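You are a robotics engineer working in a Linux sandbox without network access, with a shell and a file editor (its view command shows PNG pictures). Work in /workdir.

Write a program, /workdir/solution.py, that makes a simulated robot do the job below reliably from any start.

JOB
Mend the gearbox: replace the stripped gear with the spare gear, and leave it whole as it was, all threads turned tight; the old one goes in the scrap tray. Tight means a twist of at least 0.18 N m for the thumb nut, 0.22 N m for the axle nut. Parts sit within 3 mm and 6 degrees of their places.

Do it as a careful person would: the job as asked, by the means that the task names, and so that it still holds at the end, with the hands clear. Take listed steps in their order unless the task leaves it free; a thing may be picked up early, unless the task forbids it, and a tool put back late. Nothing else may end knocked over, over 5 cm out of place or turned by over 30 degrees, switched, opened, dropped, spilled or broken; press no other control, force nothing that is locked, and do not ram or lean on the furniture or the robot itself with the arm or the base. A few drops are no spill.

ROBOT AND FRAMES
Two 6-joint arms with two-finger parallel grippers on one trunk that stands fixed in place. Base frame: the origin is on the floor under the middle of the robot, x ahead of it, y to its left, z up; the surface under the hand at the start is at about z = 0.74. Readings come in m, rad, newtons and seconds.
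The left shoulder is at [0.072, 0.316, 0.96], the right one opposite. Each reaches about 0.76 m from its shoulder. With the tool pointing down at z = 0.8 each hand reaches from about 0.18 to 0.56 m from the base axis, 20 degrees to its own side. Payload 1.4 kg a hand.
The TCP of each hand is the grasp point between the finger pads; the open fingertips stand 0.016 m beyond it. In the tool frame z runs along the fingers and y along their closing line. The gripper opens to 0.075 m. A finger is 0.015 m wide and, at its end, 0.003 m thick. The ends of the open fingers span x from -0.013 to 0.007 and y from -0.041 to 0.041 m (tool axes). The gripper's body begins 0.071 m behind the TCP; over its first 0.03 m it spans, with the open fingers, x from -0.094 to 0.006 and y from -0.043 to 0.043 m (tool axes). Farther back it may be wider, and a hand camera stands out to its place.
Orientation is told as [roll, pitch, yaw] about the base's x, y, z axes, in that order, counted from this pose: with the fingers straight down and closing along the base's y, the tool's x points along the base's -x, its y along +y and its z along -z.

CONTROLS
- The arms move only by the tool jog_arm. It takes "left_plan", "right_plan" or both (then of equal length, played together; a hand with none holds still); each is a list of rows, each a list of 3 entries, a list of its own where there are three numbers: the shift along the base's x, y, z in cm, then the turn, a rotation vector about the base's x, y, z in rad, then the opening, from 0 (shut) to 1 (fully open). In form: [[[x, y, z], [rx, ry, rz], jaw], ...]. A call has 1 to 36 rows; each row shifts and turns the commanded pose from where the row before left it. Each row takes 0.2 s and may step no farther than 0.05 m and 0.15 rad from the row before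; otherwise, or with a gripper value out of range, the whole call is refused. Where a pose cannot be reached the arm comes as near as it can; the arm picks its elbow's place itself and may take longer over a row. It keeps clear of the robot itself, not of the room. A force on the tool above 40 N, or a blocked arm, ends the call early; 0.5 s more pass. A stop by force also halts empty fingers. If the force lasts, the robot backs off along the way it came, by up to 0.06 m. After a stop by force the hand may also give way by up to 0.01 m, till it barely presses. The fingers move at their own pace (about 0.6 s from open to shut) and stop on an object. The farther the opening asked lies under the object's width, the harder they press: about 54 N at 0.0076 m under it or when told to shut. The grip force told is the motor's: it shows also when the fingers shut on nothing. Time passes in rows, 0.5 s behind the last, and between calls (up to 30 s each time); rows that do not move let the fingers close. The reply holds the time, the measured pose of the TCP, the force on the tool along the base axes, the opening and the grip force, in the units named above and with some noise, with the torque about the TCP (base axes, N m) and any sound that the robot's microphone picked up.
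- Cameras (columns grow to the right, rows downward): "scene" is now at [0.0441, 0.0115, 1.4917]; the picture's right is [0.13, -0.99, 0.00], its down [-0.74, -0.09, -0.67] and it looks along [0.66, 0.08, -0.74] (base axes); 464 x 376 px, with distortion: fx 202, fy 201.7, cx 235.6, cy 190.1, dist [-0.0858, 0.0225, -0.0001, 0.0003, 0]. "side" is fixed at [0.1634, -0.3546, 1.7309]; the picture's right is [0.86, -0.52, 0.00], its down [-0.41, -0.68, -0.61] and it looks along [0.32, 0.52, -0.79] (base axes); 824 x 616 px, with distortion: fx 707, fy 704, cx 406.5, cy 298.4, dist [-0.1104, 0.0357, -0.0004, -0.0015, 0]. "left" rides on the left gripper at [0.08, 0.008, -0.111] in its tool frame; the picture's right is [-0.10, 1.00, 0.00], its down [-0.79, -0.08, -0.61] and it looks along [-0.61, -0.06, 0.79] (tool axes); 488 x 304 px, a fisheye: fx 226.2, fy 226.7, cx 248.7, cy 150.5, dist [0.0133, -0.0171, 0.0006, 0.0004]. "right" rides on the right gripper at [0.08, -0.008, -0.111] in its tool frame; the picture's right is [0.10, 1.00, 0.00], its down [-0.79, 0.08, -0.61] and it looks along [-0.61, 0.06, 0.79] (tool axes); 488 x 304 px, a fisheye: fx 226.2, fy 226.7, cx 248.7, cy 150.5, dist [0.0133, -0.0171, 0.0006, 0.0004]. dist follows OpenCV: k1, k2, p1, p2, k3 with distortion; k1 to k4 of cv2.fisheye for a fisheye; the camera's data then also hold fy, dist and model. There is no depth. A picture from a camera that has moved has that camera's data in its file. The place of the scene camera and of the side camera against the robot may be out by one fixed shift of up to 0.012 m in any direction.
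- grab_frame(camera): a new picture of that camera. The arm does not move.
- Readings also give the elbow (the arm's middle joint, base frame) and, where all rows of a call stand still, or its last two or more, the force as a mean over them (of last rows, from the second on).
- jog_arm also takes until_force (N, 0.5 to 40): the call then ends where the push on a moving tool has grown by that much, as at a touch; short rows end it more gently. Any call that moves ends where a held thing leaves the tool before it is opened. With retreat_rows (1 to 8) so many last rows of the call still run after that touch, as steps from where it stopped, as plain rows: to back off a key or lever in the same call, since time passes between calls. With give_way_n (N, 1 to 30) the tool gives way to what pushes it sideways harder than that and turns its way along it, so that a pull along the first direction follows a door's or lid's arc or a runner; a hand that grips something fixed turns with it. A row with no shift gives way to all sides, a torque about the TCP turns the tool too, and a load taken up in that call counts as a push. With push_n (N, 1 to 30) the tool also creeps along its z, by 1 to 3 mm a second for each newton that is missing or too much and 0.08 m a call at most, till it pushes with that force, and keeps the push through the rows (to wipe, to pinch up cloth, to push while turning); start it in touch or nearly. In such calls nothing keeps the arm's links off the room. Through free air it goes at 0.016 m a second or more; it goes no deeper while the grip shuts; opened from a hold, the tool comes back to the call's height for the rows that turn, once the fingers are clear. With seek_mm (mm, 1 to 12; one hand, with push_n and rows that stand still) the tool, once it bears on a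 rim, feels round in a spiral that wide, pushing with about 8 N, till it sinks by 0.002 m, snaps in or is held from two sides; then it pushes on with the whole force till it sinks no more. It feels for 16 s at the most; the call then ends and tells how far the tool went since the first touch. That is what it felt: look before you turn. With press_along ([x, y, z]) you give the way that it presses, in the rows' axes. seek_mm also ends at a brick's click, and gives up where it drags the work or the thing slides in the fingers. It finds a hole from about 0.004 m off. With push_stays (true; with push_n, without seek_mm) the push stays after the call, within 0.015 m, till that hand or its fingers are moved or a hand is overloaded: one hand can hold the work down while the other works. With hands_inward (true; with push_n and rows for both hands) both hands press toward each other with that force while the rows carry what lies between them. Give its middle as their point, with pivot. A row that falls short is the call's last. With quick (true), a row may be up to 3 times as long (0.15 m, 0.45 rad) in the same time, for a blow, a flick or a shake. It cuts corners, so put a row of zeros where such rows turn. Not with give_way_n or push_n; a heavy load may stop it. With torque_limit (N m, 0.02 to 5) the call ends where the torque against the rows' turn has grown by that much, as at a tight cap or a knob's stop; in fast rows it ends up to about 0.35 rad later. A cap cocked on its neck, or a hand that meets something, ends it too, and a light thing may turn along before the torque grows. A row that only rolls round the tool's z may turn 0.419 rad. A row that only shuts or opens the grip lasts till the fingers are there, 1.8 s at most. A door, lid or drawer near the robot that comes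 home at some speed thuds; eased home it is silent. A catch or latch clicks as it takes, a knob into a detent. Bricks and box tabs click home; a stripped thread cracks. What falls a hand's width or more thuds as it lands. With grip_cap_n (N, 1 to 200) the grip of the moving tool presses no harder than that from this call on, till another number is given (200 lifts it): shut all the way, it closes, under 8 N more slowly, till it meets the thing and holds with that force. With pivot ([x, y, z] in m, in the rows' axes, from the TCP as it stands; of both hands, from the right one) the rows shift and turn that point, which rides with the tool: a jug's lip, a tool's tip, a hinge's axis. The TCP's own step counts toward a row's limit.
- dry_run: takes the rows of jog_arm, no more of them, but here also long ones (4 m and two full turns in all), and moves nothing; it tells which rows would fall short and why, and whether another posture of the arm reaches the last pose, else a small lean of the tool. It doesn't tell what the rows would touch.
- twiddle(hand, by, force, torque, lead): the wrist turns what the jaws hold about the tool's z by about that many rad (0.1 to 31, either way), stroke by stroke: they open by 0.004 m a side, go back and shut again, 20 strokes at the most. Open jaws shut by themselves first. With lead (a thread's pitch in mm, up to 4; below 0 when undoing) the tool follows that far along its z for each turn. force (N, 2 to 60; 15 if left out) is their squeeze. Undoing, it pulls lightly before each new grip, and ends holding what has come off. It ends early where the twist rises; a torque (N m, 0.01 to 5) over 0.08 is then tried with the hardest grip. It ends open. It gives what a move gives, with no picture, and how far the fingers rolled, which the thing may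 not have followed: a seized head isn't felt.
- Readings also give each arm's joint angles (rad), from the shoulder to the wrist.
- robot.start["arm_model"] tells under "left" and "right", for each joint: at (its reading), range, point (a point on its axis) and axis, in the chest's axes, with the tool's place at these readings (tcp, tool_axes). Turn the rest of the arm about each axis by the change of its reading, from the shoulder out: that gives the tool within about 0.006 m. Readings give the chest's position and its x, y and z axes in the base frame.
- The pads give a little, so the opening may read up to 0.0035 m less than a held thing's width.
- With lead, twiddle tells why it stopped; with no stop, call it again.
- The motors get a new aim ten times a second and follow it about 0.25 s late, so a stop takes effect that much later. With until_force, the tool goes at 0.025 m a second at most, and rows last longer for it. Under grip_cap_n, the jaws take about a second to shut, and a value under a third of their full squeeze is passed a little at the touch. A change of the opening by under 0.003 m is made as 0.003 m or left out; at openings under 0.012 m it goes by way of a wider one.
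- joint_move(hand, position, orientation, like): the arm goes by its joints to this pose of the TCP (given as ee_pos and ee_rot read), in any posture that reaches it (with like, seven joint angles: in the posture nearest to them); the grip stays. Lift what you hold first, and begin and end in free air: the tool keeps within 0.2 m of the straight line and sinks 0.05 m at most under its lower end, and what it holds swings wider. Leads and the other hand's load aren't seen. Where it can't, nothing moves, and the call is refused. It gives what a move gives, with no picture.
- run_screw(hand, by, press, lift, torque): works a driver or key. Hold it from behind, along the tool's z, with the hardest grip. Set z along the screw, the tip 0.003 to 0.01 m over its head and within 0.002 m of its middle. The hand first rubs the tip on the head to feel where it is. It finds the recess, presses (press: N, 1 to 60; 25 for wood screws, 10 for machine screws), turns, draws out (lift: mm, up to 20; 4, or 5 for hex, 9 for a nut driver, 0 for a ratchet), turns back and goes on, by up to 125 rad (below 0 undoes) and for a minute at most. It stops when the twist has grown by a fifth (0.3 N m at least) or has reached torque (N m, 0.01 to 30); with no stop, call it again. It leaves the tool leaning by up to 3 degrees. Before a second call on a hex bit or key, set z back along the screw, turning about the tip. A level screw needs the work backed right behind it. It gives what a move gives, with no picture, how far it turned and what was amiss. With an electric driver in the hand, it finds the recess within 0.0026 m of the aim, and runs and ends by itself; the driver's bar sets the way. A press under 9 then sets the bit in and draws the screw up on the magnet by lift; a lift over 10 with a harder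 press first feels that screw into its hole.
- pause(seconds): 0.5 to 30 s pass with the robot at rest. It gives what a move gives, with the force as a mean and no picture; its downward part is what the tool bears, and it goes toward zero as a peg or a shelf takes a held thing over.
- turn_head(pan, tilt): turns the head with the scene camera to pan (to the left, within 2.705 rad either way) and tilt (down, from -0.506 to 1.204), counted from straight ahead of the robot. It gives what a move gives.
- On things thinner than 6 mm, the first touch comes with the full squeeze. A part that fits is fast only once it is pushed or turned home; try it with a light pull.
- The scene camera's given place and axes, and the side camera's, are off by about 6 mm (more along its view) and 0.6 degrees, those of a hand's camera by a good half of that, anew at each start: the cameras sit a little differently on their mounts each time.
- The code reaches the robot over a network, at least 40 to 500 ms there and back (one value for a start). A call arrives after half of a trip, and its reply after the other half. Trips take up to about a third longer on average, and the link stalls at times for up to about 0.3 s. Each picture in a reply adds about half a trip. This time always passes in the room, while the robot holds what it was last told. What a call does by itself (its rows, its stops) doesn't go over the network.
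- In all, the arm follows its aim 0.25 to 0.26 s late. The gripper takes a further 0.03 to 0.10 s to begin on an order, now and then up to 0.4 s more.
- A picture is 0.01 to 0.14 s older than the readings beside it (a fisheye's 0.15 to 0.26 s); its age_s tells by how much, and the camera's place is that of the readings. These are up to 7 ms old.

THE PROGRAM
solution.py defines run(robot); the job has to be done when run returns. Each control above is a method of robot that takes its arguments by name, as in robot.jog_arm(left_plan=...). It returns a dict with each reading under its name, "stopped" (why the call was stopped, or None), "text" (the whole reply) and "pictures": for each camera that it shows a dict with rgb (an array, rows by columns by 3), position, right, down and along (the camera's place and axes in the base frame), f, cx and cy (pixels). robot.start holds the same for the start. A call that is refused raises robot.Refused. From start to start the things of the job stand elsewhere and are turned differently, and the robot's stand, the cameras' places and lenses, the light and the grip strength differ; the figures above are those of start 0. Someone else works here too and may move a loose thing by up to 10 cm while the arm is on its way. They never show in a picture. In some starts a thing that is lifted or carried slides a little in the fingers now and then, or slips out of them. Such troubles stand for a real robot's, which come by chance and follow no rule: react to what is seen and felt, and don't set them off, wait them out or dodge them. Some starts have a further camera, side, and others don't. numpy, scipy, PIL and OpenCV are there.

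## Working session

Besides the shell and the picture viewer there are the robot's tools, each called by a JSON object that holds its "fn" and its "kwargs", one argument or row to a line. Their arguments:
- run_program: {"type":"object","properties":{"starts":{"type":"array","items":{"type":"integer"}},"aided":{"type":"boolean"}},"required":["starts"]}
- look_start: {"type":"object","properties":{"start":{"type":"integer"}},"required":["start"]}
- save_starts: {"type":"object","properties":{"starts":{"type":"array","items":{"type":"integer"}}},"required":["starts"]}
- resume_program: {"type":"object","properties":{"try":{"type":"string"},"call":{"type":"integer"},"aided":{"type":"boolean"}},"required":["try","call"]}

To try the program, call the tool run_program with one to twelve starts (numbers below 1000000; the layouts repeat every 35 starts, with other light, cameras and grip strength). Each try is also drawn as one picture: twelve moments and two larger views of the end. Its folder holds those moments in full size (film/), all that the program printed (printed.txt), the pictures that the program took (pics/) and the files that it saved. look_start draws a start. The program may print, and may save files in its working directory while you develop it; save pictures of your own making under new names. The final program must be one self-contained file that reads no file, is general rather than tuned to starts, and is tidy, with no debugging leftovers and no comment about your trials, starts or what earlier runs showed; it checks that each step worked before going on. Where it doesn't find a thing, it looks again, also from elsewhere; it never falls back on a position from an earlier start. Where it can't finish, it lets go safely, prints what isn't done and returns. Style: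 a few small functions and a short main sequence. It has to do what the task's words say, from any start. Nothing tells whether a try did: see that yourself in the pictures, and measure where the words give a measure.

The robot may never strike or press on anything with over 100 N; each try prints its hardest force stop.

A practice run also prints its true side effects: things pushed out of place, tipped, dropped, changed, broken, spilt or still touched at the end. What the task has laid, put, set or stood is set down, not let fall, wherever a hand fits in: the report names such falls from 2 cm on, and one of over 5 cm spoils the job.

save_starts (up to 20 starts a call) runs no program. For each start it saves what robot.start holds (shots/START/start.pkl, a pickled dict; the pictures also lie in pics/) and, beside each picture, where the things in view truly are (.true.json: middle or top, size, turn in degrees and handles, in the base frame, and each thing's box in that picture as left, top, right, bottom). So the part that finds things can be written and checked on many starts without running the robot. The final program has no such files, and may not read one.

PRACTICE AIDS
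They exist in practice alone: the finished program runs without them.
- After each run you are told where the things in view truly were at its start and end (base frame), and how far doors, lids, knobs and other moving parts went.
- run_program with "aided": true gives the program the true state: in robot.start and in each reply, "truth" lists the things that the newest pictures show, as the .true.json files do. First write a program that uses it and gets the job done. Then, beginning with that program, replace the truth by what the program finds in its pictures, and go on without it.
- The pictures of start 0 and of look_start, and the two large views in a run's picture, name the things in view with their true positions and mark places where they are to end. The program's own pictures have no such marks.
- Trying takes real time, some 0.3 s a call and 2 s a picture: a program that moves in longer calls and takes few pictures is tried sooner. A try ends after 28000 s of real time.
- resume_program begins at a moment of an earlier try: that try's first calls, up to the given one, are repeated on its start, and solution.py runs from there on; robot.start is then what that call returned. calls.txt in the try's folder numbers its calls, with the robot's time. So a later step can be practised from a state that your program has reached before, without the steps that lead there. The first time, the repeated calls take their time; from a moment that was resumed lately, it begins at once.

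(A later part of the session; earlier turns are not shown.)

```bash
cd /workdir; cut -c1-230 runs/020*/printed.txt | head -90
```

```text
===== spare gear
886 t2093  move l  off [-1.2  1.3 53.5 -4.3  6.6  5.3] miss [-1.   1.5 -1.5] F [ 0.6 -0.4  1.8] w 27.6 
888 t2094  fit l err [  0.8  -2.3   2.6  22.  -18.6 -24.9] box 0.78 spare gear 92/0.53 hand [ 3.  -0.3 33.1] [-59.   -0.1] off [-1.4  0.5 53.7 12.6  3.9  6.5]  [(array([506., 308., 841.]), -90.0, 0)]
889 t2096  move l  off [-1.2  0.2 41.1 -1.3  3.8  8.7] miss [-1.1  0.2 -1.9] F [-0.5 -1.3  1.2] w 27.6 
890 t2096  fit l err [  0.8  -1.8   2.7  17.4 -20.8 -23.8] box 0.77 spare gear 81/0.48 hand [ 3.1 -0.2 33. ] [-61.3  -4.3] off [-1.1  0.6 41.3 -3.7 -2.7 10.6]  [(array([506., 309., 829.]), -90.0, 1)]
891 t2098  nudge [ 1.1 -0.6]  off [-1.  -0.6 41.6 -5.  -3.2  9.6]
892 t2100  nudge [1.  0.6]  off [-0.7  0.6 41.6  0.1 -4.6  9.9]
893 t2102  move l  off [-0.6 -1.3 25.7 -2.6  4.7  3.8] miss [-0.4 -1.2 -1.9] F [-1.  -0.3  1.2] w 27.4 
894 t2105  move l  off [-0.5 -0.  12.1 -1.   3.4  0.4] miss [-0.3  0.   0.4] F [0.3 0.2 1.1] w 27.4 
895 t2108  move l  off [-0.3 -0.8 -0.6 -2.9  4.9  0. ] miss [-0.1 -0.7  1.3] F [-0.5 -1.1  4.7] w 27.4 
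897 t2110  grip 48 w 48.3  off [-0.5 -1.3 -0.2 -3.2  5.3 -0.5] 
898 t2112  move l  tcp [  0.5 -45.1  94.3] yaw -90 miss [ 0.5 -0.  -0.6] F [-0.3  0.1 -0.6] w 48.3 
899 t2112  fit l err [  1.4  -1.3   1.2  21.  -21.9 -23.6] box 0.71   
[(array([507., 307., 786.]), -90.0, 0)]
checkpoint spare gear 899
===== output gear
900 t2115  move r  tcp [-199.2 -649.6  214.1] yaw 1 miss [7.8 0.4 4.1] F [ 2.7 -0.9  0.9] w 75.0 
902 t2120  move l  tcp [-98.9 -99.9  77.5] yaw -31 miss [-1.7 -1.9 -1.5] F [0.7 0.3 1.2] w 45.3 
904 t2121  fit l err [  2.6   1.    1.3  13.7 -10.  -23.4] box 0.78   
904 t2121  fit l err [  2.6   1.    1.1  14.2 -10.9 -23.1] box 0.78 output gear 191/0.57  (array([408.6, 253.3]), 0) [(array([408., 253., 779.]), 180.0, 0)]
904 t2121  fit l err [  2.5   0.8   1.   15.7 -12.  -22.3] box 0.78 output gear 193/0.64  (array([408.6, 253.4]), 30) [(array([408., 253., 779.]), 180.0, 0)]
905 t2125  move l  tcp [-97.9 -96.9  78. ] yaw 0 miss [-1.5 -0.3 -1. ] F [0.8 0.  0.8] w 45.3 
907 t2126  fit l err [  2.4   0.7   1.2  16.4  -3.7 -25.7] box 0.8   
907 t2126  fit l err [  2.6   0.6   1.2  17.3  -2.5 -24.7] box 0.8 output gear 189/0.58  (array([409. , 253.6]), 30) [(array([408., 253., 779.]), 180.0, 0)]
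907 t2126  fit l err [  2.6   0.5   1.2  17.4  -2.3 -24.5] box 0.8 output gear 188/0.58  (array([409. , 253.6]), 30) [(array([408., 253., 779.]), 180.0, 0)]
908 t2130  move l  tcp [-95.9 -94.7  43.6] yaw 0 miss [ 0.1  1.7 -0.4] F [ 0.4 -1.   1.5] w 45.3 
909 t2132  nudge [-0.1 -1.7]  tcp [-96.5 -97.6  44.2] yaw 0
910 t2134  grip 0 w 24.8  tcp [-96.4 -97.8  44.2] yaw 0 
911 t2136  move l  at [409.2 252.3 761.9] miss [ 0.2  0.1 -3.1] F [ 0.6 -0.3 -3. ] w 24.8 
912 t2140  move l  off [ -4.6  -2.  116.2   6.4 -67.7  -4.9] miss [-7.6 -2.3 -4.2] F [ 1.5  0.5 -1.2] w 24.8 
914 t2141  fit l err [  1.8   0.1   1.7  18.2 -10.6 -19.6] box 0.75 output gear 119/0.61 hand [ 1.3  0.2 43.4] [  1.9 -13.4] off [ -4.9  -2.4 116.9  12.5 -66.8  11.4]  [(array([498., 347., 943.]), 150.0, 4)]
915 t2143  move l  off [ -4.1  -0.7 104.9  -0.1 -47.8   7.9] miss [-6.1 -0.7 -3.5] F [-4.7 -1.5 -0.7] w 24.8 
916 t2143  fit l err [  0.3  -1.5   2.1  22.1 -14.5 -23.1] box 0.75 output gear 119/0.66 hand [ 1.3  0.2 43.2] [  1.2 -13.6] off [ -5.3  -2.2 105.4   4.5 -50.8   5.1]  [(array([499., 348., 931.]), 150.0, 2)]
917 t2146  move l  off [ -2.2   1.1 101.    6.1 -48.5   5.5] miss [-4.3  0.8 -4.4] F [-4.2 -1.3 -2.6] w 24.8 
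918 t2147  move l  off [  2.7  -1.3 105.7   6.3 -69.9  -4.7] miss [-0.3 -1.6  0.3] F [-0.5  0.4 -2.4] w 24.8 
919 t2150  move l  off [ -2.9   1.1  85.7   4.2 -24.    5. ] miss [-4.   0.9 -6. ] F [-5.2 -1.1 -0.4] w 24.8 
920 t2152  move l  off [-2.3  0.  85.  -0.3 -9.7  1.7] miss [-2.7  0.  13.3] F [-5.7 -0.7  3.9] w 24.8 
921 t2154  move l  off [  0.5   0.9  89.5   5.2 -35.3   1.6] miss [-1.   0.6 -1.5] F [ 3.1  0.2 -2. ] w 24.8 
922 t2156  move l  off [ -0.8  -0.5  84.3  -2.  -22.2  -1.8] miss [-1.8 -0.4 -3.7] F [-2.6 -0.6 -0.1] w 24.8 
923 t2156  fit l err [  1.1   0.1   2.3  15.1 -17.2 -22.6] box 0.79 output gear 118/0.69 hand [ 1.2  0.2 43.2] [  1.3 -14.2] off [ -0.    0.8  84.5  -8.2 -25.9  -1.6]  [(array([506., 351., 910.]), 150.0, 1)]
924 t2158  nudge [ 0.  -0.8]  off [  0.4  -0.   84.4 -11.1 -27.5  -1.8]
925 t2160  move l  off [-1.1 -0.7 66.7  2.2  8.1 -6.1] miss [-0.7 -0.8 -3.7] F [-5.1  0.  -2.5] w 24.8 
926 t2163  move l  off [ 0.2  1.  51.7 -3.   3.2  2.5] miss [ 0.4  1.2 -1. ] F [ 6.1  0.6 -1.3] w 24.8 
927 t2166  move l  off [ 0.5 -0.6 35.8  1.3  3.  -4.5] miss [ 0.7 -0.6 -1.9] F [ 5.5  0.5 -1.1] w 24.8 
928 t2168  move l  off [ 0.4  1.8 21.6  1.3  0.1  1.8] miss [ 0.4  1.8 -0.2] F [ 5.3  0.3 -1.6] w 24.8 
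929 t2171  move l  off [ 0.2 -0.9  5.1  1.1 -0.9 -4.7] miss [ 0.2 -0.9 -2.5] F [ 0.3  0.3 -0.5] w 24.8 
930 t2173  move l  off [-0.2  1.7  0.9  0.8 -1.4  2.4] miss [-0.2  1.7  4.9] F [ 1.5 -0.6  6.9] w 24.8 
932 t2175  grip 45 w 44.9  off [-0.   1.1  1.9  0.8 -2.  -0.3] 
933 t2178  move l  tcp [  0.9  -0.1 121. ] yaw -30 miss [-0.2 -0.9 -2.1] F [-0.1 -0.1 -2.5] w 44.9 
934 t2178  fit l err [  2.   -0.5  -0.4  18.2 -15.4 -20.6] box 0.74   
[(array([507., 350., 827.]), 150.0, 0)]
checkpoint output gear 934
===== bridge
935 t2184  move l  tcp [-120.4 -287.3   51.5] yaw -1 miss [-5.4  0.7 -0.5] F [-2.9  2.8 -0.8] w 61.9 
937 t2185  fit l err [  1.9   1.6  -0.4  21.8  -9.5 -21.2] box 0.65   
937 t2185  fit l err [  1.4   1.6  -1.2  26.3 -19.  -23.3] box 0.65 bridge 234/0.76  (array([390.1,  61. ]), 90) [(array([390.,  61., 745.]), 0.0, 0)]
937 t2185  fit l err [  1.2   1.6  -1.3  26.9 -20.2 -23.9] box 0.65 bridge 233/0.76  (array([390. ,  61.1]), 90) [(array([390.,  61., 745.]), 0.0, 0)]
938 t2189  move l  tcp [-116.1 -288.7   16.7] yaw -1 miss [-1.   0.2 -0.3] F [-3.   2.4  1. ] w 61.9 
939 t2191  grip 0 w 41.9  tcp [-115.6 -288.5   16.6] yaw -0 
940 t2193  move l  at [388.5  62.7 759.1] miss [-1.4  1.1 -5.9] F [-0.2  0.3 -4.4] w 41.9 
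941 t2200  move l  off [-3.4 -2.3 97.  -7.9 13.2 19.2] miss [-3.1 -2.2 -7.4] F [-3.8  1.  -1.9] w 41.9 
943 t2201  fit l err [  1.4   0.2  -1.1  22.9 -19.  -26.3] box None bridge 135/0.77 hand [ 0.6 -0.2 16.7] [-6.3 -5.7] off [-2.5 -4.6 97.2 -0.6  6.  18.2]  [(array([504., 311., 909.]), -89.0, 1)]
944 t2203  move l  off [-1.8  0.4 92.  -0.7  6.4  8.9] miss [-1.7  0.4 -0.4] F [ 0.9 -0.2 -0.6] w 41.9 
945 t2203  fit l err [  1.4  -1.4  -0.8  18.7 -16.9 -25.9] box None bridge 135/0.76 hand [ 0.6 -0.2 16.6] [-6.8 -7.4] off [-1.8 -1.2 92.3 -4.4  6.8  9.9]  [(array([504., 314., 904.]), -89.0, 1)]
946 t2205  nudge [1.8 1.2]  off [-1.6 -1.5 92.2 -3.8  6.   9.9]
947 t2206  nudge [1.6 1.5]  off [-1.6 -1.5 92.1 -3.7  6.3 10. ]
948 t2209  move l  off [-1.  -1.5 78.4 -3.8  3.6  2. ] miss [-1.  -1.4  0.3] F [ 1.8 -1.  -1.5] w 41.9 
949 t2212  move l  off [-2.1 -0.3 58.5  3.1 15.7 -0.9] miss [-1.9 -0.3 -5.9] F [ 0.7  0.  -0.7] w 41.9 
950 t2214  move l  off [-1.1 -0.7 45.8  2.1  4.4 -2.3] miss [-1.1 -0.7  1.3] F [ 0.8 -0.6 -1.3] w 41.9 
951 t2217  move l  off [-1.9  2.2 29.7  1.8 11.7  4.5] miss [-1.7  2.2 -2.1] F [-0.7  0.   2.1] w 41.9 
952 t2219  move l  off [-1.5 -0.7 25.4 10.1  6.4 -5.6] miss [-1.4 -0.9  9.7] F [-0.2  0.1  9.5] w 41.9 
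953 t2221  move l  off [-2.4 -0.9 28.2 -8.9 10.2  2.8] miss [-2.3 -0.7 -3.2] F [-0.3  0.  -2.7] w 41.9 
954 t2223  move l  off [-1.3 -1.1 27.4 -5.1  6.5  0.7] miss [-1.2 -1.  -1. ] F [ 0.1  0.4 -0.8] w 41.9 
955 t2223  fit l err [  0.2  -2.6   0.9  26.1 -21.1 -33.4] box 0.55 bridge 125/0.79 hand [ 1.1 -0.  15.7] [-92.9  -1.3] off [-2.2 -1.8 29.9 88.7  7.9 -7.5]  [(array([505., 315., 839.]), -90.0, 5)]
956 t2224  nudge [2.2 1.8]  off [-2.1 -1.7 29.8 88.8  8.  -7.4]
957 t2226  nudge [2.1 1.7]  off [-2.1 -1.6 29.8 88.9  8.  -7.3]
958 t2229  move l  off [-1.4  0.6 15.7  4.2 10.   4.5] miss [-1.2  0.5 -0.1] F [-0.7 -1.   2.1] w 41.9 
959 t2231  move l  off [-0.7 -1.3  0.8 -4.6  7.9 -0.9] miss [-0.5 -1.2 -0.9] F [0.8 0.1 1.3] w 41.9 
961 t2233  grip 62 w 61.9  off [-0.8 -1.4  1.3 -3.6  8.  -0.2] 
962 t2236  move l  tcp [ -0.6 -33.5 109.9] yaw -90 miss [ 0.   0.  -1.2] F [-0.6  0.1 -1. ] w 61.9 
963 t2236  fit l err [  1.4  -1.3   1.3  20.2 -20.5 -27. ] box 0.67   
[(array([507., 317., 809.]), -90.0, 0)]
checkpoint bridge 963
964 t2241  move l  tcp [-210.9 -197.6   58.5] yaw -29 miss [0.4 0.4 3.5] F [ 2.6 -0.9  0.3] w 40.7 
966 t2242  fit l err [  3.4   1.1   1.5  22.5 -11.5 -21. ] box 0.6   
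966 t2242  fit l err [  4.8   1.1   0.6  25.4 -10.7 -17.2] box 0.6 near thumb nut 57/0.83  (array([295.9, 151.9]), 0) [(array([294., 153., 747.]), -67.0, 0), (array([376., 151., 747.]), 81.0, 0)]
966 t2242  fit l err [  5.8   0.9   0.4  26.7  -9.4 -13.6] box 0.6 near thumb nut 57/0.82  (array([296.5, 151.3]), 0) [(array([294., 153., 747.]), -67.0, 0), (array([376., 151., 747.]), 81.0, 0)]
967 t2246  move l  tcp [-211.6 -198.9   18.3] yaw -29 miss [-2.8  0.7 -1.7] F [0.1 0.2 1.1] w 40.7 
968 t2248  nudge [ 2.8 -0.7]  tcp [-210.5 -198.1   18.5] yaw -29
969 t2249  nudge [ 1.7 -1.5]  tcp [-210.3 -198.8   18.6] yaw -29
```

```bash
cd /workdir && ls -la . src && wc -l src/*.py
```

```text
.:
total 124
drwxr-xr-x 12 agent agent  4096 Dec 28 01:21 .
drwxr-xr-x 22 root  root   4096 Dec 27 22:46 ..
drwxr-xr-x  2 agent agent  4096 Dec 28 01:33 __pycache__
drwxr-xr-x  2 agent agent  4096 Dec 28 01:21 attic
-rw-r--r--  1 agent agent  4003 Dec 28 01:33 dev.py
-rw-r--r--  1 agent agent 35281 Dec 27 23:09 list.txt
-rw-r--r--  1 agent agent  1004 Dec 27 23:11 mont.py
-rw-r--r--  1 agent agent  6343 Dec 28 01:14 mounts.pkl
drwxr-xr-x  2 agent agent  4096 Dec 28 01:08 old
drwxr-xr-x  2 agent agent  4096 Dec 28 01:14 old2
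-rw-r--r--  1 agent agent  2157 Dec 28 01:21 ov.py
drwxr-xr-x  2 agent agent  4096 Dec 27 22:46 pics
drwxr-xr-x 22 agent agent  4096 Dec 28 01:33 runs
drwxr-xr-x 37 agent agent  4096 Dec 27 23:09 shots
-rw-r--r--  1 agent agent   644 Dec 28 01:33 solution.py
drwxr-xr-x  3 agent agent  4096 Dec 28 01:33 src
drwxr-xr-x  3 agent agent  4096 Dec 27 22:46 start0
drwxr-xr-x  2 agent agent  4096 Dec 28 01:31 tmp
-rw-r--r--  1 agent agent   579 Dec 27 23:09 tools_list.py
-rw-r--r--  1 agent agent   746 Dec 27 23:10 tools_list2.py

src:
total 76
drwxr-xr-x  3 agent agent  4096 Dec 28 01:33 .
drwxr-xr-x 12 agent agent  4096 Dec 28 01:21 ..
drwxr-xr-x  2 agent agent  4096 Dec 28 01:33 __pycache__
-rw-r--r--  1 agent agent 11220 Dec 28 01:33 arm.py
-rw-r--r--  1 agent agent  7395 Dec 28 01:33 bench.py
-rw-r--r--  1 agent agent 13169 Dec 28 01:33 job.py
-rw-r--r--  1 agent agent  4287 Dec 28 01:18 parts.py
-rw-r--r--  1 agent agent 17196 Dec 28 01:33 vis.py
  229 src/arm.py
  161 src/bench.py
  294 src/job.py
   74 src/parts.py
  392 src/vis.py
 1150 total
```

```bash
cd /workdir && cat src/vis.py
```

```text
import cv2
import numpy as np
from scipy import ndimage
from scipy.spatial.transform import Rotation as Rot


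# ---------------------------------------------------------------- poses

def rotation(vector):
    return cv2.Rodrigues(np.asarray(vector, float))[0]


def rotvec(R):
    return Rot.from_matrix(R).as_rotvec()


def pose(p=(0, 0, 0), R=np.eye(3)):
    T = np.eye(4)
    T[:3, :3], T[:3, 3] = R, p
    return T


def upright(p=(0, 0, 0), yaw=0.0):
    return pose(p, rotation([0, 0, yaw]))


def yaw_of(T):
    return np.arctan2(-T[0, 1], T[1, 1])


def apply(T, X):
    return X @ T[:3, :3].T + T[:3, 3]


def inv(T):
    return np.linalg.inv(T)


def norm(v):
    return np.linalg.norm(v, axis=-1)


def unit(v):
    return v / norm(v)[..., None]


def twist(d, pivot):
    """The motion that shifts pivot by d[:3] and turns about it by d[3:]."""
    R = rotation(d[3:])
    return pose(pivot + d[:3] - R @ pivot, R)


def moved(T, d):
    return pose(T[:3, 3] + d[:3], rotation(d[3:]) @ T[:3, :3])


def difference(A, B):
    """The shift and turn that lead from pose B to pose A."""
    return np.r_[A[:3, 3] - B[:3, 3], rotvec(A[:3, :3] @ B[:3, :3].T)]


def raised(T, dz):
    return pose([0, 0, dz]) @ T


def wrapped(angle, period=2 * np.pi):
    return (angle + period / 2) % period - period / 2


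def ramp(x, low, high):
    return np.clip((x - low) / (high - low), 0, 1)


# ---------------------------------------------------------------- pictures

TABLE_Z = 0.74
TABLE_RGB = np.array([105., 135., 155.])
TABLE, RED, YELLOW, BLUE, BLACK, METAL, WHITE, BROWN, BRASS, LIGHT, ANY = range(11)


def sample(image, uv):
    uv = uv.astype(np.float32)
    return cv2.remap(image, uv[..., 0], uv[..., 1], cv2.INTER_LINEAR, borderMode=cv2.BORDER_REPLICATE)


def table_colour(raw):
    px = cv2.GaussianBlur(raw, (0, 0), 2).reshape(-1, 3) + 1
    blue = np.log(px[:, 2] / px[:, 0])
    lit = px[:, 1] > 0.6 * np.percentile(px[:, 1], 75)
    top = np.percentile(blue[lit], 85)
    return np.median(px[lit & (np.abs(blue - top) < 0.08)], 0)


def likeness(rgb):
    """How well each pixel fits each material, from 0 to 1."""
    r, g, b = np.log(np.moveaxis(np.maximum(rgb, 0), -1, 0) + 6)
    light, cool = np.exp(g), b - r
    red = ramp(r - g, 0.25, 0.55) * ramp(g - b, 0.7, 0.4)
    yellow = ramp(g - b, 0.3, 0.65) * ramp(r - g, 0.75, 0.5)
    blue = ramp(cool, 0.52, 0.75)
    table = ramp(cool, 0.12, 0.27) * ramp(cool, 0.68, 0.52) * ramp(light, 30, 60)
    plain = (1 - red) * (1 - yellow) * (1 - blue)
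    black = ramp(light, 100, 65) * plain
    white = ramp(light, 40, 110) * ramp(cool, 0.3, 0.17) * plain
    brown = ramp(-cool, 0.1, 0.35) * (1 - red)
    brass = np.maximum(ramp(-cool, 0.05, 0.4) * ramp(r - g, 0.9, 0.55), 0.3 * black)
    metal, anything = 0.3 + 0.7 * plain, np.ones_like(r)
    return np.stack([table, red, yellow, blue, black, metal, white, brown, brass, 1 - black, anything], -1)


class View:
    """A picture, balanced on the table's colour, with its camera at pose T. free marks the usable pixels."""

    def __init__(self, pic):
        R = np.array([pic['right'], pic['down'], pic['along']]).T
        self.T = pose(pic['position'], Rot.from_matrix(R).as_matrix())
        self.f, self.c = np.array([pic['f'], pic.get('fy', pic['f'])]), np.array([pic['cx'], pic['cy']])
        self.fisheye = pic.get('model') == 'fisheye'
        self.k = np.asarray(pic['dist'], float)[:4 if self.fisheye else 2]
        raw = pic['rgb'].astype(np.float32)
        self.size = np.array(raw.shape[1::-1])
        self.rgb = cv2.GaussianBlur((raw * (TABLE_RGB / table_colour(raw))).astype(np.float32), (0, 0), 0.6)
        self.dx, self.dy = (cv2.Scharr(self.rgb, cv2.CV_32F, *order) / 32 for order in ((1, 0), (0, 1)))
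        self.likeness = likeness(self.rgb)
        v, u = np.indices(raw.shape[:2])
        lit = (cv2.GaussianBlur(raw.max(2), (0, 0), 2) > 8) | (np.hypot(u - self.c[0], v - self.c[1]) < 0.9 * self.f[0])
        self.free = cv2.erode(lit.astype(np.uint8), np.ones((9, 9), np.uint8))

    def bulge(self, a):
        return 1 + sum(k * np.minimum(a, 1.5) ** (2 * i + 2) for i, k in enumerate(self.k))

    def project(self, X):
        P = (X - self.T[:3, 3]) @ self.T[:3, :3]
        r = np.hypot(P[..., 0], P[..., 1]) + 1e-12
        a = np.arctan2(r, P[..., 2]) if self.fisheye else r / np.maximum(P[..., 2], 1e-3)
        return P[..., :2] * (a * self.bulge(a) / r)[..., None] * self.f + self.c

    def rays(self, uv):
        m = (uv - self.c) / self.f
        a = d = norm(m) + 1e-12
        for _ in range(6):
            a = d / self.bulge(a)
        a = a if self.fisheye else np.arctan(a)
        return np.concatenate([m * (np.sin(a) / d)[..., None], np.cos(a)[..., None]], -1) @ self.T[:3, :3].T

    def pixels(self, uv):
        ij = np.clip(np.round(uv).astype(int), 0, self.size - 1)
        return ij[..., 1], ij[..., 0]

    def is_free(self, uv):
        return np.all((uv > 2) & (uv < self.size - 3), -1) & (self.free[self.pixels(uv)] > 0)


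# ---------------------------------------------------------------- shapes

ANGLES = np.linspace(0, 2 * np.pi, 721)


def polar(radius):
    return np.c_[np.cos(ANGLES), np.sin(ANGLES)] * np.reshape(radius, (-1, 1))


def hexagon(flat):
    return flat / np.cos(wrapped(ANGLES, np.pi / 3))


def toothed(count, root, tip):
    return np.interp(np.abs(wrapped(ANGLES * count / (2 * np.pi), 1)), [0.115, 0.305], [tip, root])


def spaced(line, z, step):
    """Evenly spaced points along a level line at height z."""
    length = np.r_[0, np.cumsum(norm(np.diff(line, axis=0)))]
    even = np.linspace(0, length[-1], max(20, int(length[-1] / step)) + 1)
    return np.c_[np.interp(even, length, line[:, 0]), np.interp(even, length, line[:, 1]), np.full(len(even), z)]


class Solid:
    """An upright box (size: a pair of half widths) or tube (size: its radius, or radii by angle), given in mm.

    edges names those that show well: top, bottom, sides and the rim of the hole."""

    def __init__(self, material, size, z0, z1, edges='tbs', x=0.0, y=0.0, yaw=0.0, bore=0.0):
        self.material, self.edges, self.T = material, edges, upright([x / 1e3, y / 1e3, 0], yaw)
        self.z, self.bore, self.size = np.array([z0, z1]) / 1e3, bore / 1e3, np.array(size) / 1e3
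        self.is_box, self.is_round = self.size.size == 2, self.size.size == 1
        self.outline = self.size * [[1, 1], [-1, 1], [-1, -1], [1, -1], [1, 1]] if self.is_box else polar(self.size)
        self.radius = norm(self.outline).max()
        step = 0.002 if self.is_box or self.is_round else 0.0012
        self.rims = [spaced(self.outline, z, step) for z, key in zip(self.z, 'bt') if key in edges]
        self.rims += [spaced(polar(self.bore), self.z[1], step)] if 'h' in edges else []

    def hit(self, o, d):
        """The distance along each ray from o to this solid, both in the solid's frame."""
        d = np.where(np.abs(d) < 1e-9, 1e-9, d)
        near, far = np.sort((self.z[:, None] - o[2]) / d[:, 2], 0)
        if self.is_box:
            for i in (0, 1):
                a, b = np.sort((np.array([-1, 1])[:, None] * self.size[i] - o[i]) / d[:, i], 0)
                near, far = np.maximum(near, a), np.minimum(far, b)
        else:
            flat = d[:, 0] ** 2 + d[:, 1] ** 2
            mid = -(d[:, :2] @ o[:2]) / flat
            off = o[:2] @ o[:2] - mid ** 2 * flat
            outer, inner = (np.sqrt(np.maximum(r ** 2 - off, 0) / flat) for r in (self.radius, self.bore))
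            near, far = np.maximum(near, mid - outer), np.minimum(far, mid + outer)
            near = np.where(np.abs(near - mid) < inner, mid + inner, near)
        near = np.where((near < far) & (near > 0), near, np.inf)
        if not self.is_box and not self.is_round:
            i = np.flatnonzero(np.isfinite(near))
            t = near[i] + (far[i] - near[i]) * np.linspace(0, 1, 10)[:, None] ** 2
            x, y = o[0] + t * d[i, 0], o[1] + t * d[i, 1]
            inside = np.hypot(x, y) < np.interp(np.arctan2(-y, -x) + np.pi, ANGLES, self.size)
            near[i] = np.where(inside, t, np.inf).min(0)
        return near

    def lines(self, o):
        """Polylines along the edges that may show from o."""
        if 's' not in self.edges:
            return self.rims
        bearing = unit(self.outline - o[:2]) @ [-o[1], o[0]]
        levels = max(4, int(np.ptp(self.z) / 0.002))
        return self.rims + [np.linspace(np.r_[c, self.z[0]], np.r_[c, self.z[1]], levels)
                            for c in self.outline[[bearing.argmin(), bearing.argmax()]]]


def placed(parts):
    return [(solid, part.T @ solid.T) for part in parts for solid in part.solids]


def cast(parts, origin, rays):
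    """The distance to, and the material of, the first solid along each ray."""
    depth, material = np.full(len(rays), np.inf), np.full(len(rays), TABLE)
    for solid, T in placed(parts):
        to = apply(T, np.array([0, 0, solid.z.mean()])) - origin
        close = np.flatnonzero((rays @ to) ** 2 > to @ to - solid.radius ** 2 - np.ptp(solid.z) ** 2 / 4)
        if len(close):
            t = solid.hit((origin - T[:3, 3]) @ T[:3, :3], rays[close] @ T[:3, :3])
            material[close[t < depth[close]]] = solid.material
            depth[close] = np.minimum(depth[close], t)
    return depth, material


# ---------------------------------------------------------------- laying shapes on a picture's edges

def normals(view, X, along):
    """Normals of edge points in the picture, and how many pixels of edge each point stands for."""
    tangent = (view.project(X + 0.05 * along) - view.project(X)) * 20
    return unit(tangent[:, ::-1] * [-1, 1] + 1e-9), norm(tangent)


def visible_edges(view, parts, others):
    """The parts' edge points that show: places, normals, materials either side, weights and owners."""
    eye = view.T[:3, 3]
    lines = [(i, apply(T, line)) for i, part in enumerate(parts) for solid, T in placed([part])
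             for line in solid.lines((eye - T[:3, 3]) @ T[:3, :3])]
    X, along = np.vstack([(l[1:] + l[:-1]) / 2 for _, l in lines]), np.vstack([np.diff(l, axis=0) for _, l in lines])
    owner = np.concatenate([np.full(len(l) - 1, i) for i, l in lines])
    uv, (normal, length) = view.project(X), normals(view, X, along)
    i = np.flatnonzero(view.is_free(uv + 2 * normal) & view.is_free(uv - 2 * normal))
    i = i[cast(parts + others, eye, unit(X[i] - eye))[0] > norm(X[i] - eye) - 0.0012]
    sides = np.array([cast(parts + others, eye, view.rays(uv[i] + s * normal[i]))[1] for s in (-1.8, 1.8)])
    weight = np.minimum(length[i] / 2.5, 1) * np.where(sides[0] == sides[1], 0.4, 1)
    return X[i], normal[i], sides, weight, owner[i]


def find_edges(view, X, normal, sides, reach):
    """The best few edges in the picture across each point: their offsets in pixels, and their scores."""
    s = np.arange(-reach - 2, reach + 2.1, 0.5)
    grid = view.project(X)[:, None] + s[None, :, None] * normal[:, None]
    dx, dy = sample(view.dx, grid), sample(view.dy, grid)
    across = norm(dx * normal[:, :1, None] + dy * normal[:, 1:, None])
    total = np.sqrt((dx ** 2 + dy ** 2).sum(2)) + 1e-3
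    free = view.is_free(grid)
    fit = [view.likeness[(*view.pixels(grid), material[:, None])] * free for material in sides]
    here = across[:, 4:-4]
    score = (here >= across[:, 3:-5]) * (here > across[:, 5:-3]) * ramp(here, 2, 14) * (across / total)[:, 4:-4] ** 4
    score *= (0.05 + fit[0][:, :-8]) * (0.05 + fit[1][:, 8:]) * free[:, 4:-4]
    before, after = across[:, 2:-6], across[:, 6:-2]
    offset = s[4:-4] + np.clip(0.5 * (after - before) / np.maximum(2 * here - before - after, 1e-3), -0.5, 0.5)
    best = np.argsort(-score, 1)[:, :4]
    return np.take_along_axis(offset, best, 1), np.take_along_axis(score, best, 1)


def jacobian(view, X, normal, pivot):
    uv = view.project(X)
    G = np.stack([((view.project(X + 1e-5 * e) - uv) * normal).sum(1) for e in np.eye(3)], 1) / 1e-5
    return np.hstack([G, np.cross(X - pivot, G)])


def match(offset, score, predicted, sigma):
    """How surely each point has an edge near its predicted offset, and where that is."""
    p = score * np.exp(-0.5 * ((offset - predicted[:, None]) / sigma) ** 2)
    total = p.sum(1) + 1e-12
    return total / (total + 0.1), (p * offset).sum(1) / total


def settle(J, edges, weight, slack, so_far, reach):
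    """The step that lays the points on the edges found, trusting ever nearer ones only; and how surely each lies."""
    step = np.zeros(len(slack))
    for sigma in np.repeat(np.geomspace(reach / 2, 0.6, 6), 3):
        sure, target = match(*edges, J @ step, sigma)
        Jw = J.T * sure * weight / (sigma ** 2 + 1)
        step = np.linalg.solve(Jw @ J + np.diag(slack ** -2), Jw @ target - so_far / slack ** 2)
    return step, sure


def align(view, parts, others, pivot, slack, reach=(8, 3, 2), held=None):
    """Move the camera (about pivot) and the parts, each within its slack, till the parts' edges lie on the picture's.

    Notes in each part how much of its edges should show and what share of these was found."""
    if not parts:
        return
    slack = np.concatenate([slack] + [part.slack for part in parts]) + 1e-6
    so_far = np.zeros(len(slack))
    for part in parts:
        part.shown = part.found = 0.0
    for r in reach:
        X, normal, sides, weight, owner = visible_edges(view, parts, others)
        if len(X) < 8:
            return
        J = np.zeros((len(X), 1 + len(parts), 6))
        J[:, 0] = -jacobian(view, X, normal, pivot) * np.array([part is not held for part in parts])[owner, None]
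        J[range(len(X)), 1 + owner] = jacobian(view, X, normal, np.array([part.T[:3, 3] for part in parts])[owner])
        step, sure = settle(J.reshape(len(X), -1), find_edges(view, X, normal, sides, r), weight, slack, so_far, r)
        so_far += step
        shake = twist(step[:6], pivot)
        view.T = shake @ view.T
        for i, (part, d) in enumerate(zip(parts, step[6:].reshape(-1, 6))):
            part.T = shake @ moved(part.T, d) if part is held else moved(part.T, d)
            part.shown = weight[owner == i].sum()
            part.found = (sure * weight)[owner == i].sum() / (part.shown + 1)


def agreement(view, part, others):
    """The share of a part's edges that the picture has where the part is thought to be."""
    X, normal, sides, weight, _ = visible_edges(view, [part], others)
    if len(X) < 8:
        return 0.0
    return match(*find_edges(view, X, normal, sides, 2), np.zeros(len(X)), 1.0)[0] @ weight / (weight.sum() + 1)


def find_turn(view, part, others):
    """Turn a part about its axis to where its teeth, lobes or holes fit the picture best."""
    step = np.pi if part.is_long else 0.0015 / part.radius
    start, turns, scores = part.T, wrapped(np.arange(0, part.period - 1e-6, step), part.period), []
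    for turn in turns:
        part.T = start @ upright(yaw=turn)
        scores.append(agreement(view, part, others))
    part.T = start @ upright(yaw=turns[np.argmax(scores)]) if scores else start


# ---------------------------------------------------------------- finding things

STEP = 0.003


def square(half):
    n = int(half / STEP)
    return np.moveaxis(np.mgrid[-n:n + 1, -n:n + 1], 0, -1) * STEP


def footprint(part, yaw):
    """The part's materials as seen from above, the cells that show it, and a ring of cells around it."""
    gap = 0.003 + np.ptp(part.solids[0].z) / 2
    cells, known = square(part.radius + gap + 0.012), part.T
    part.T = upright(yaw=yaw)
    rays = unit(np.insert(cells.reshape(-1, 2), 2, -10.0, 1))
    material = cast([part], np.array([0, 0, 10.0]), rays)[1].reshape(cells.shape[:2])
    part.T, away = known, ndimage.distance_transform_edt(~ndimage.binary_fill_holes(material != TABLE)) * STEP
    return material, material != TABLE, (away > gap) & (away < gap + 0.01)


def likely_poses(view, part, centre, span, backdrop=TABLE):
    """Scores and upright poses, level with centre and within span of it, where the picture looks most like the part."""
    middle = part.solids[0].z.mean() + 0.003
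    grid = np.insert(square(span + part.radius), 2, middle, 2) + centre
    uv = view.project(grid)
    free = view.is_free(uv).astype(np.float32)
    like = view.likeness[view.pixels(uv)] * free[..., None]
    like[..., 1:ANY] *= 1 - like[..., :1]
    total = lambda image, cells: cv2.filter2D(image, -1, cells.astype(np.float32), borderType=cv2.BORDER_CONSTANT)
    yaws, scores = np.arange(16 if part.is_long else 1) * np.pi / 16, []
    for yaw in yaws:
        material, inside, ring = footprint(part, yaw)
        fit = sum(total(like[..., m], material == m) for m in np.unique(material[inside]))
        around = total(like[..., backdrop], ring) / (total(free, ring) * 0.8 + ring.sum() * 0.2)
        scores.append(fit / (total(free, inside) * 0.6 + inside.sum() * 0.4) * around ** 2)
    best, turn = np.max(scores, 0), yaws[np.argmax(scores, 0)]
    peaks = np.argwhere((best == ndimage.maximum_filter(best, 15)) & (best > 0.12))
    peaks = sorted(map(tuple, peaks), key=lambda ij: -best[ij])[:3]
    return [(best[ij], upright(grid[ij] - [0, 0, middle], turn[ij])) for ij in peaks]
```

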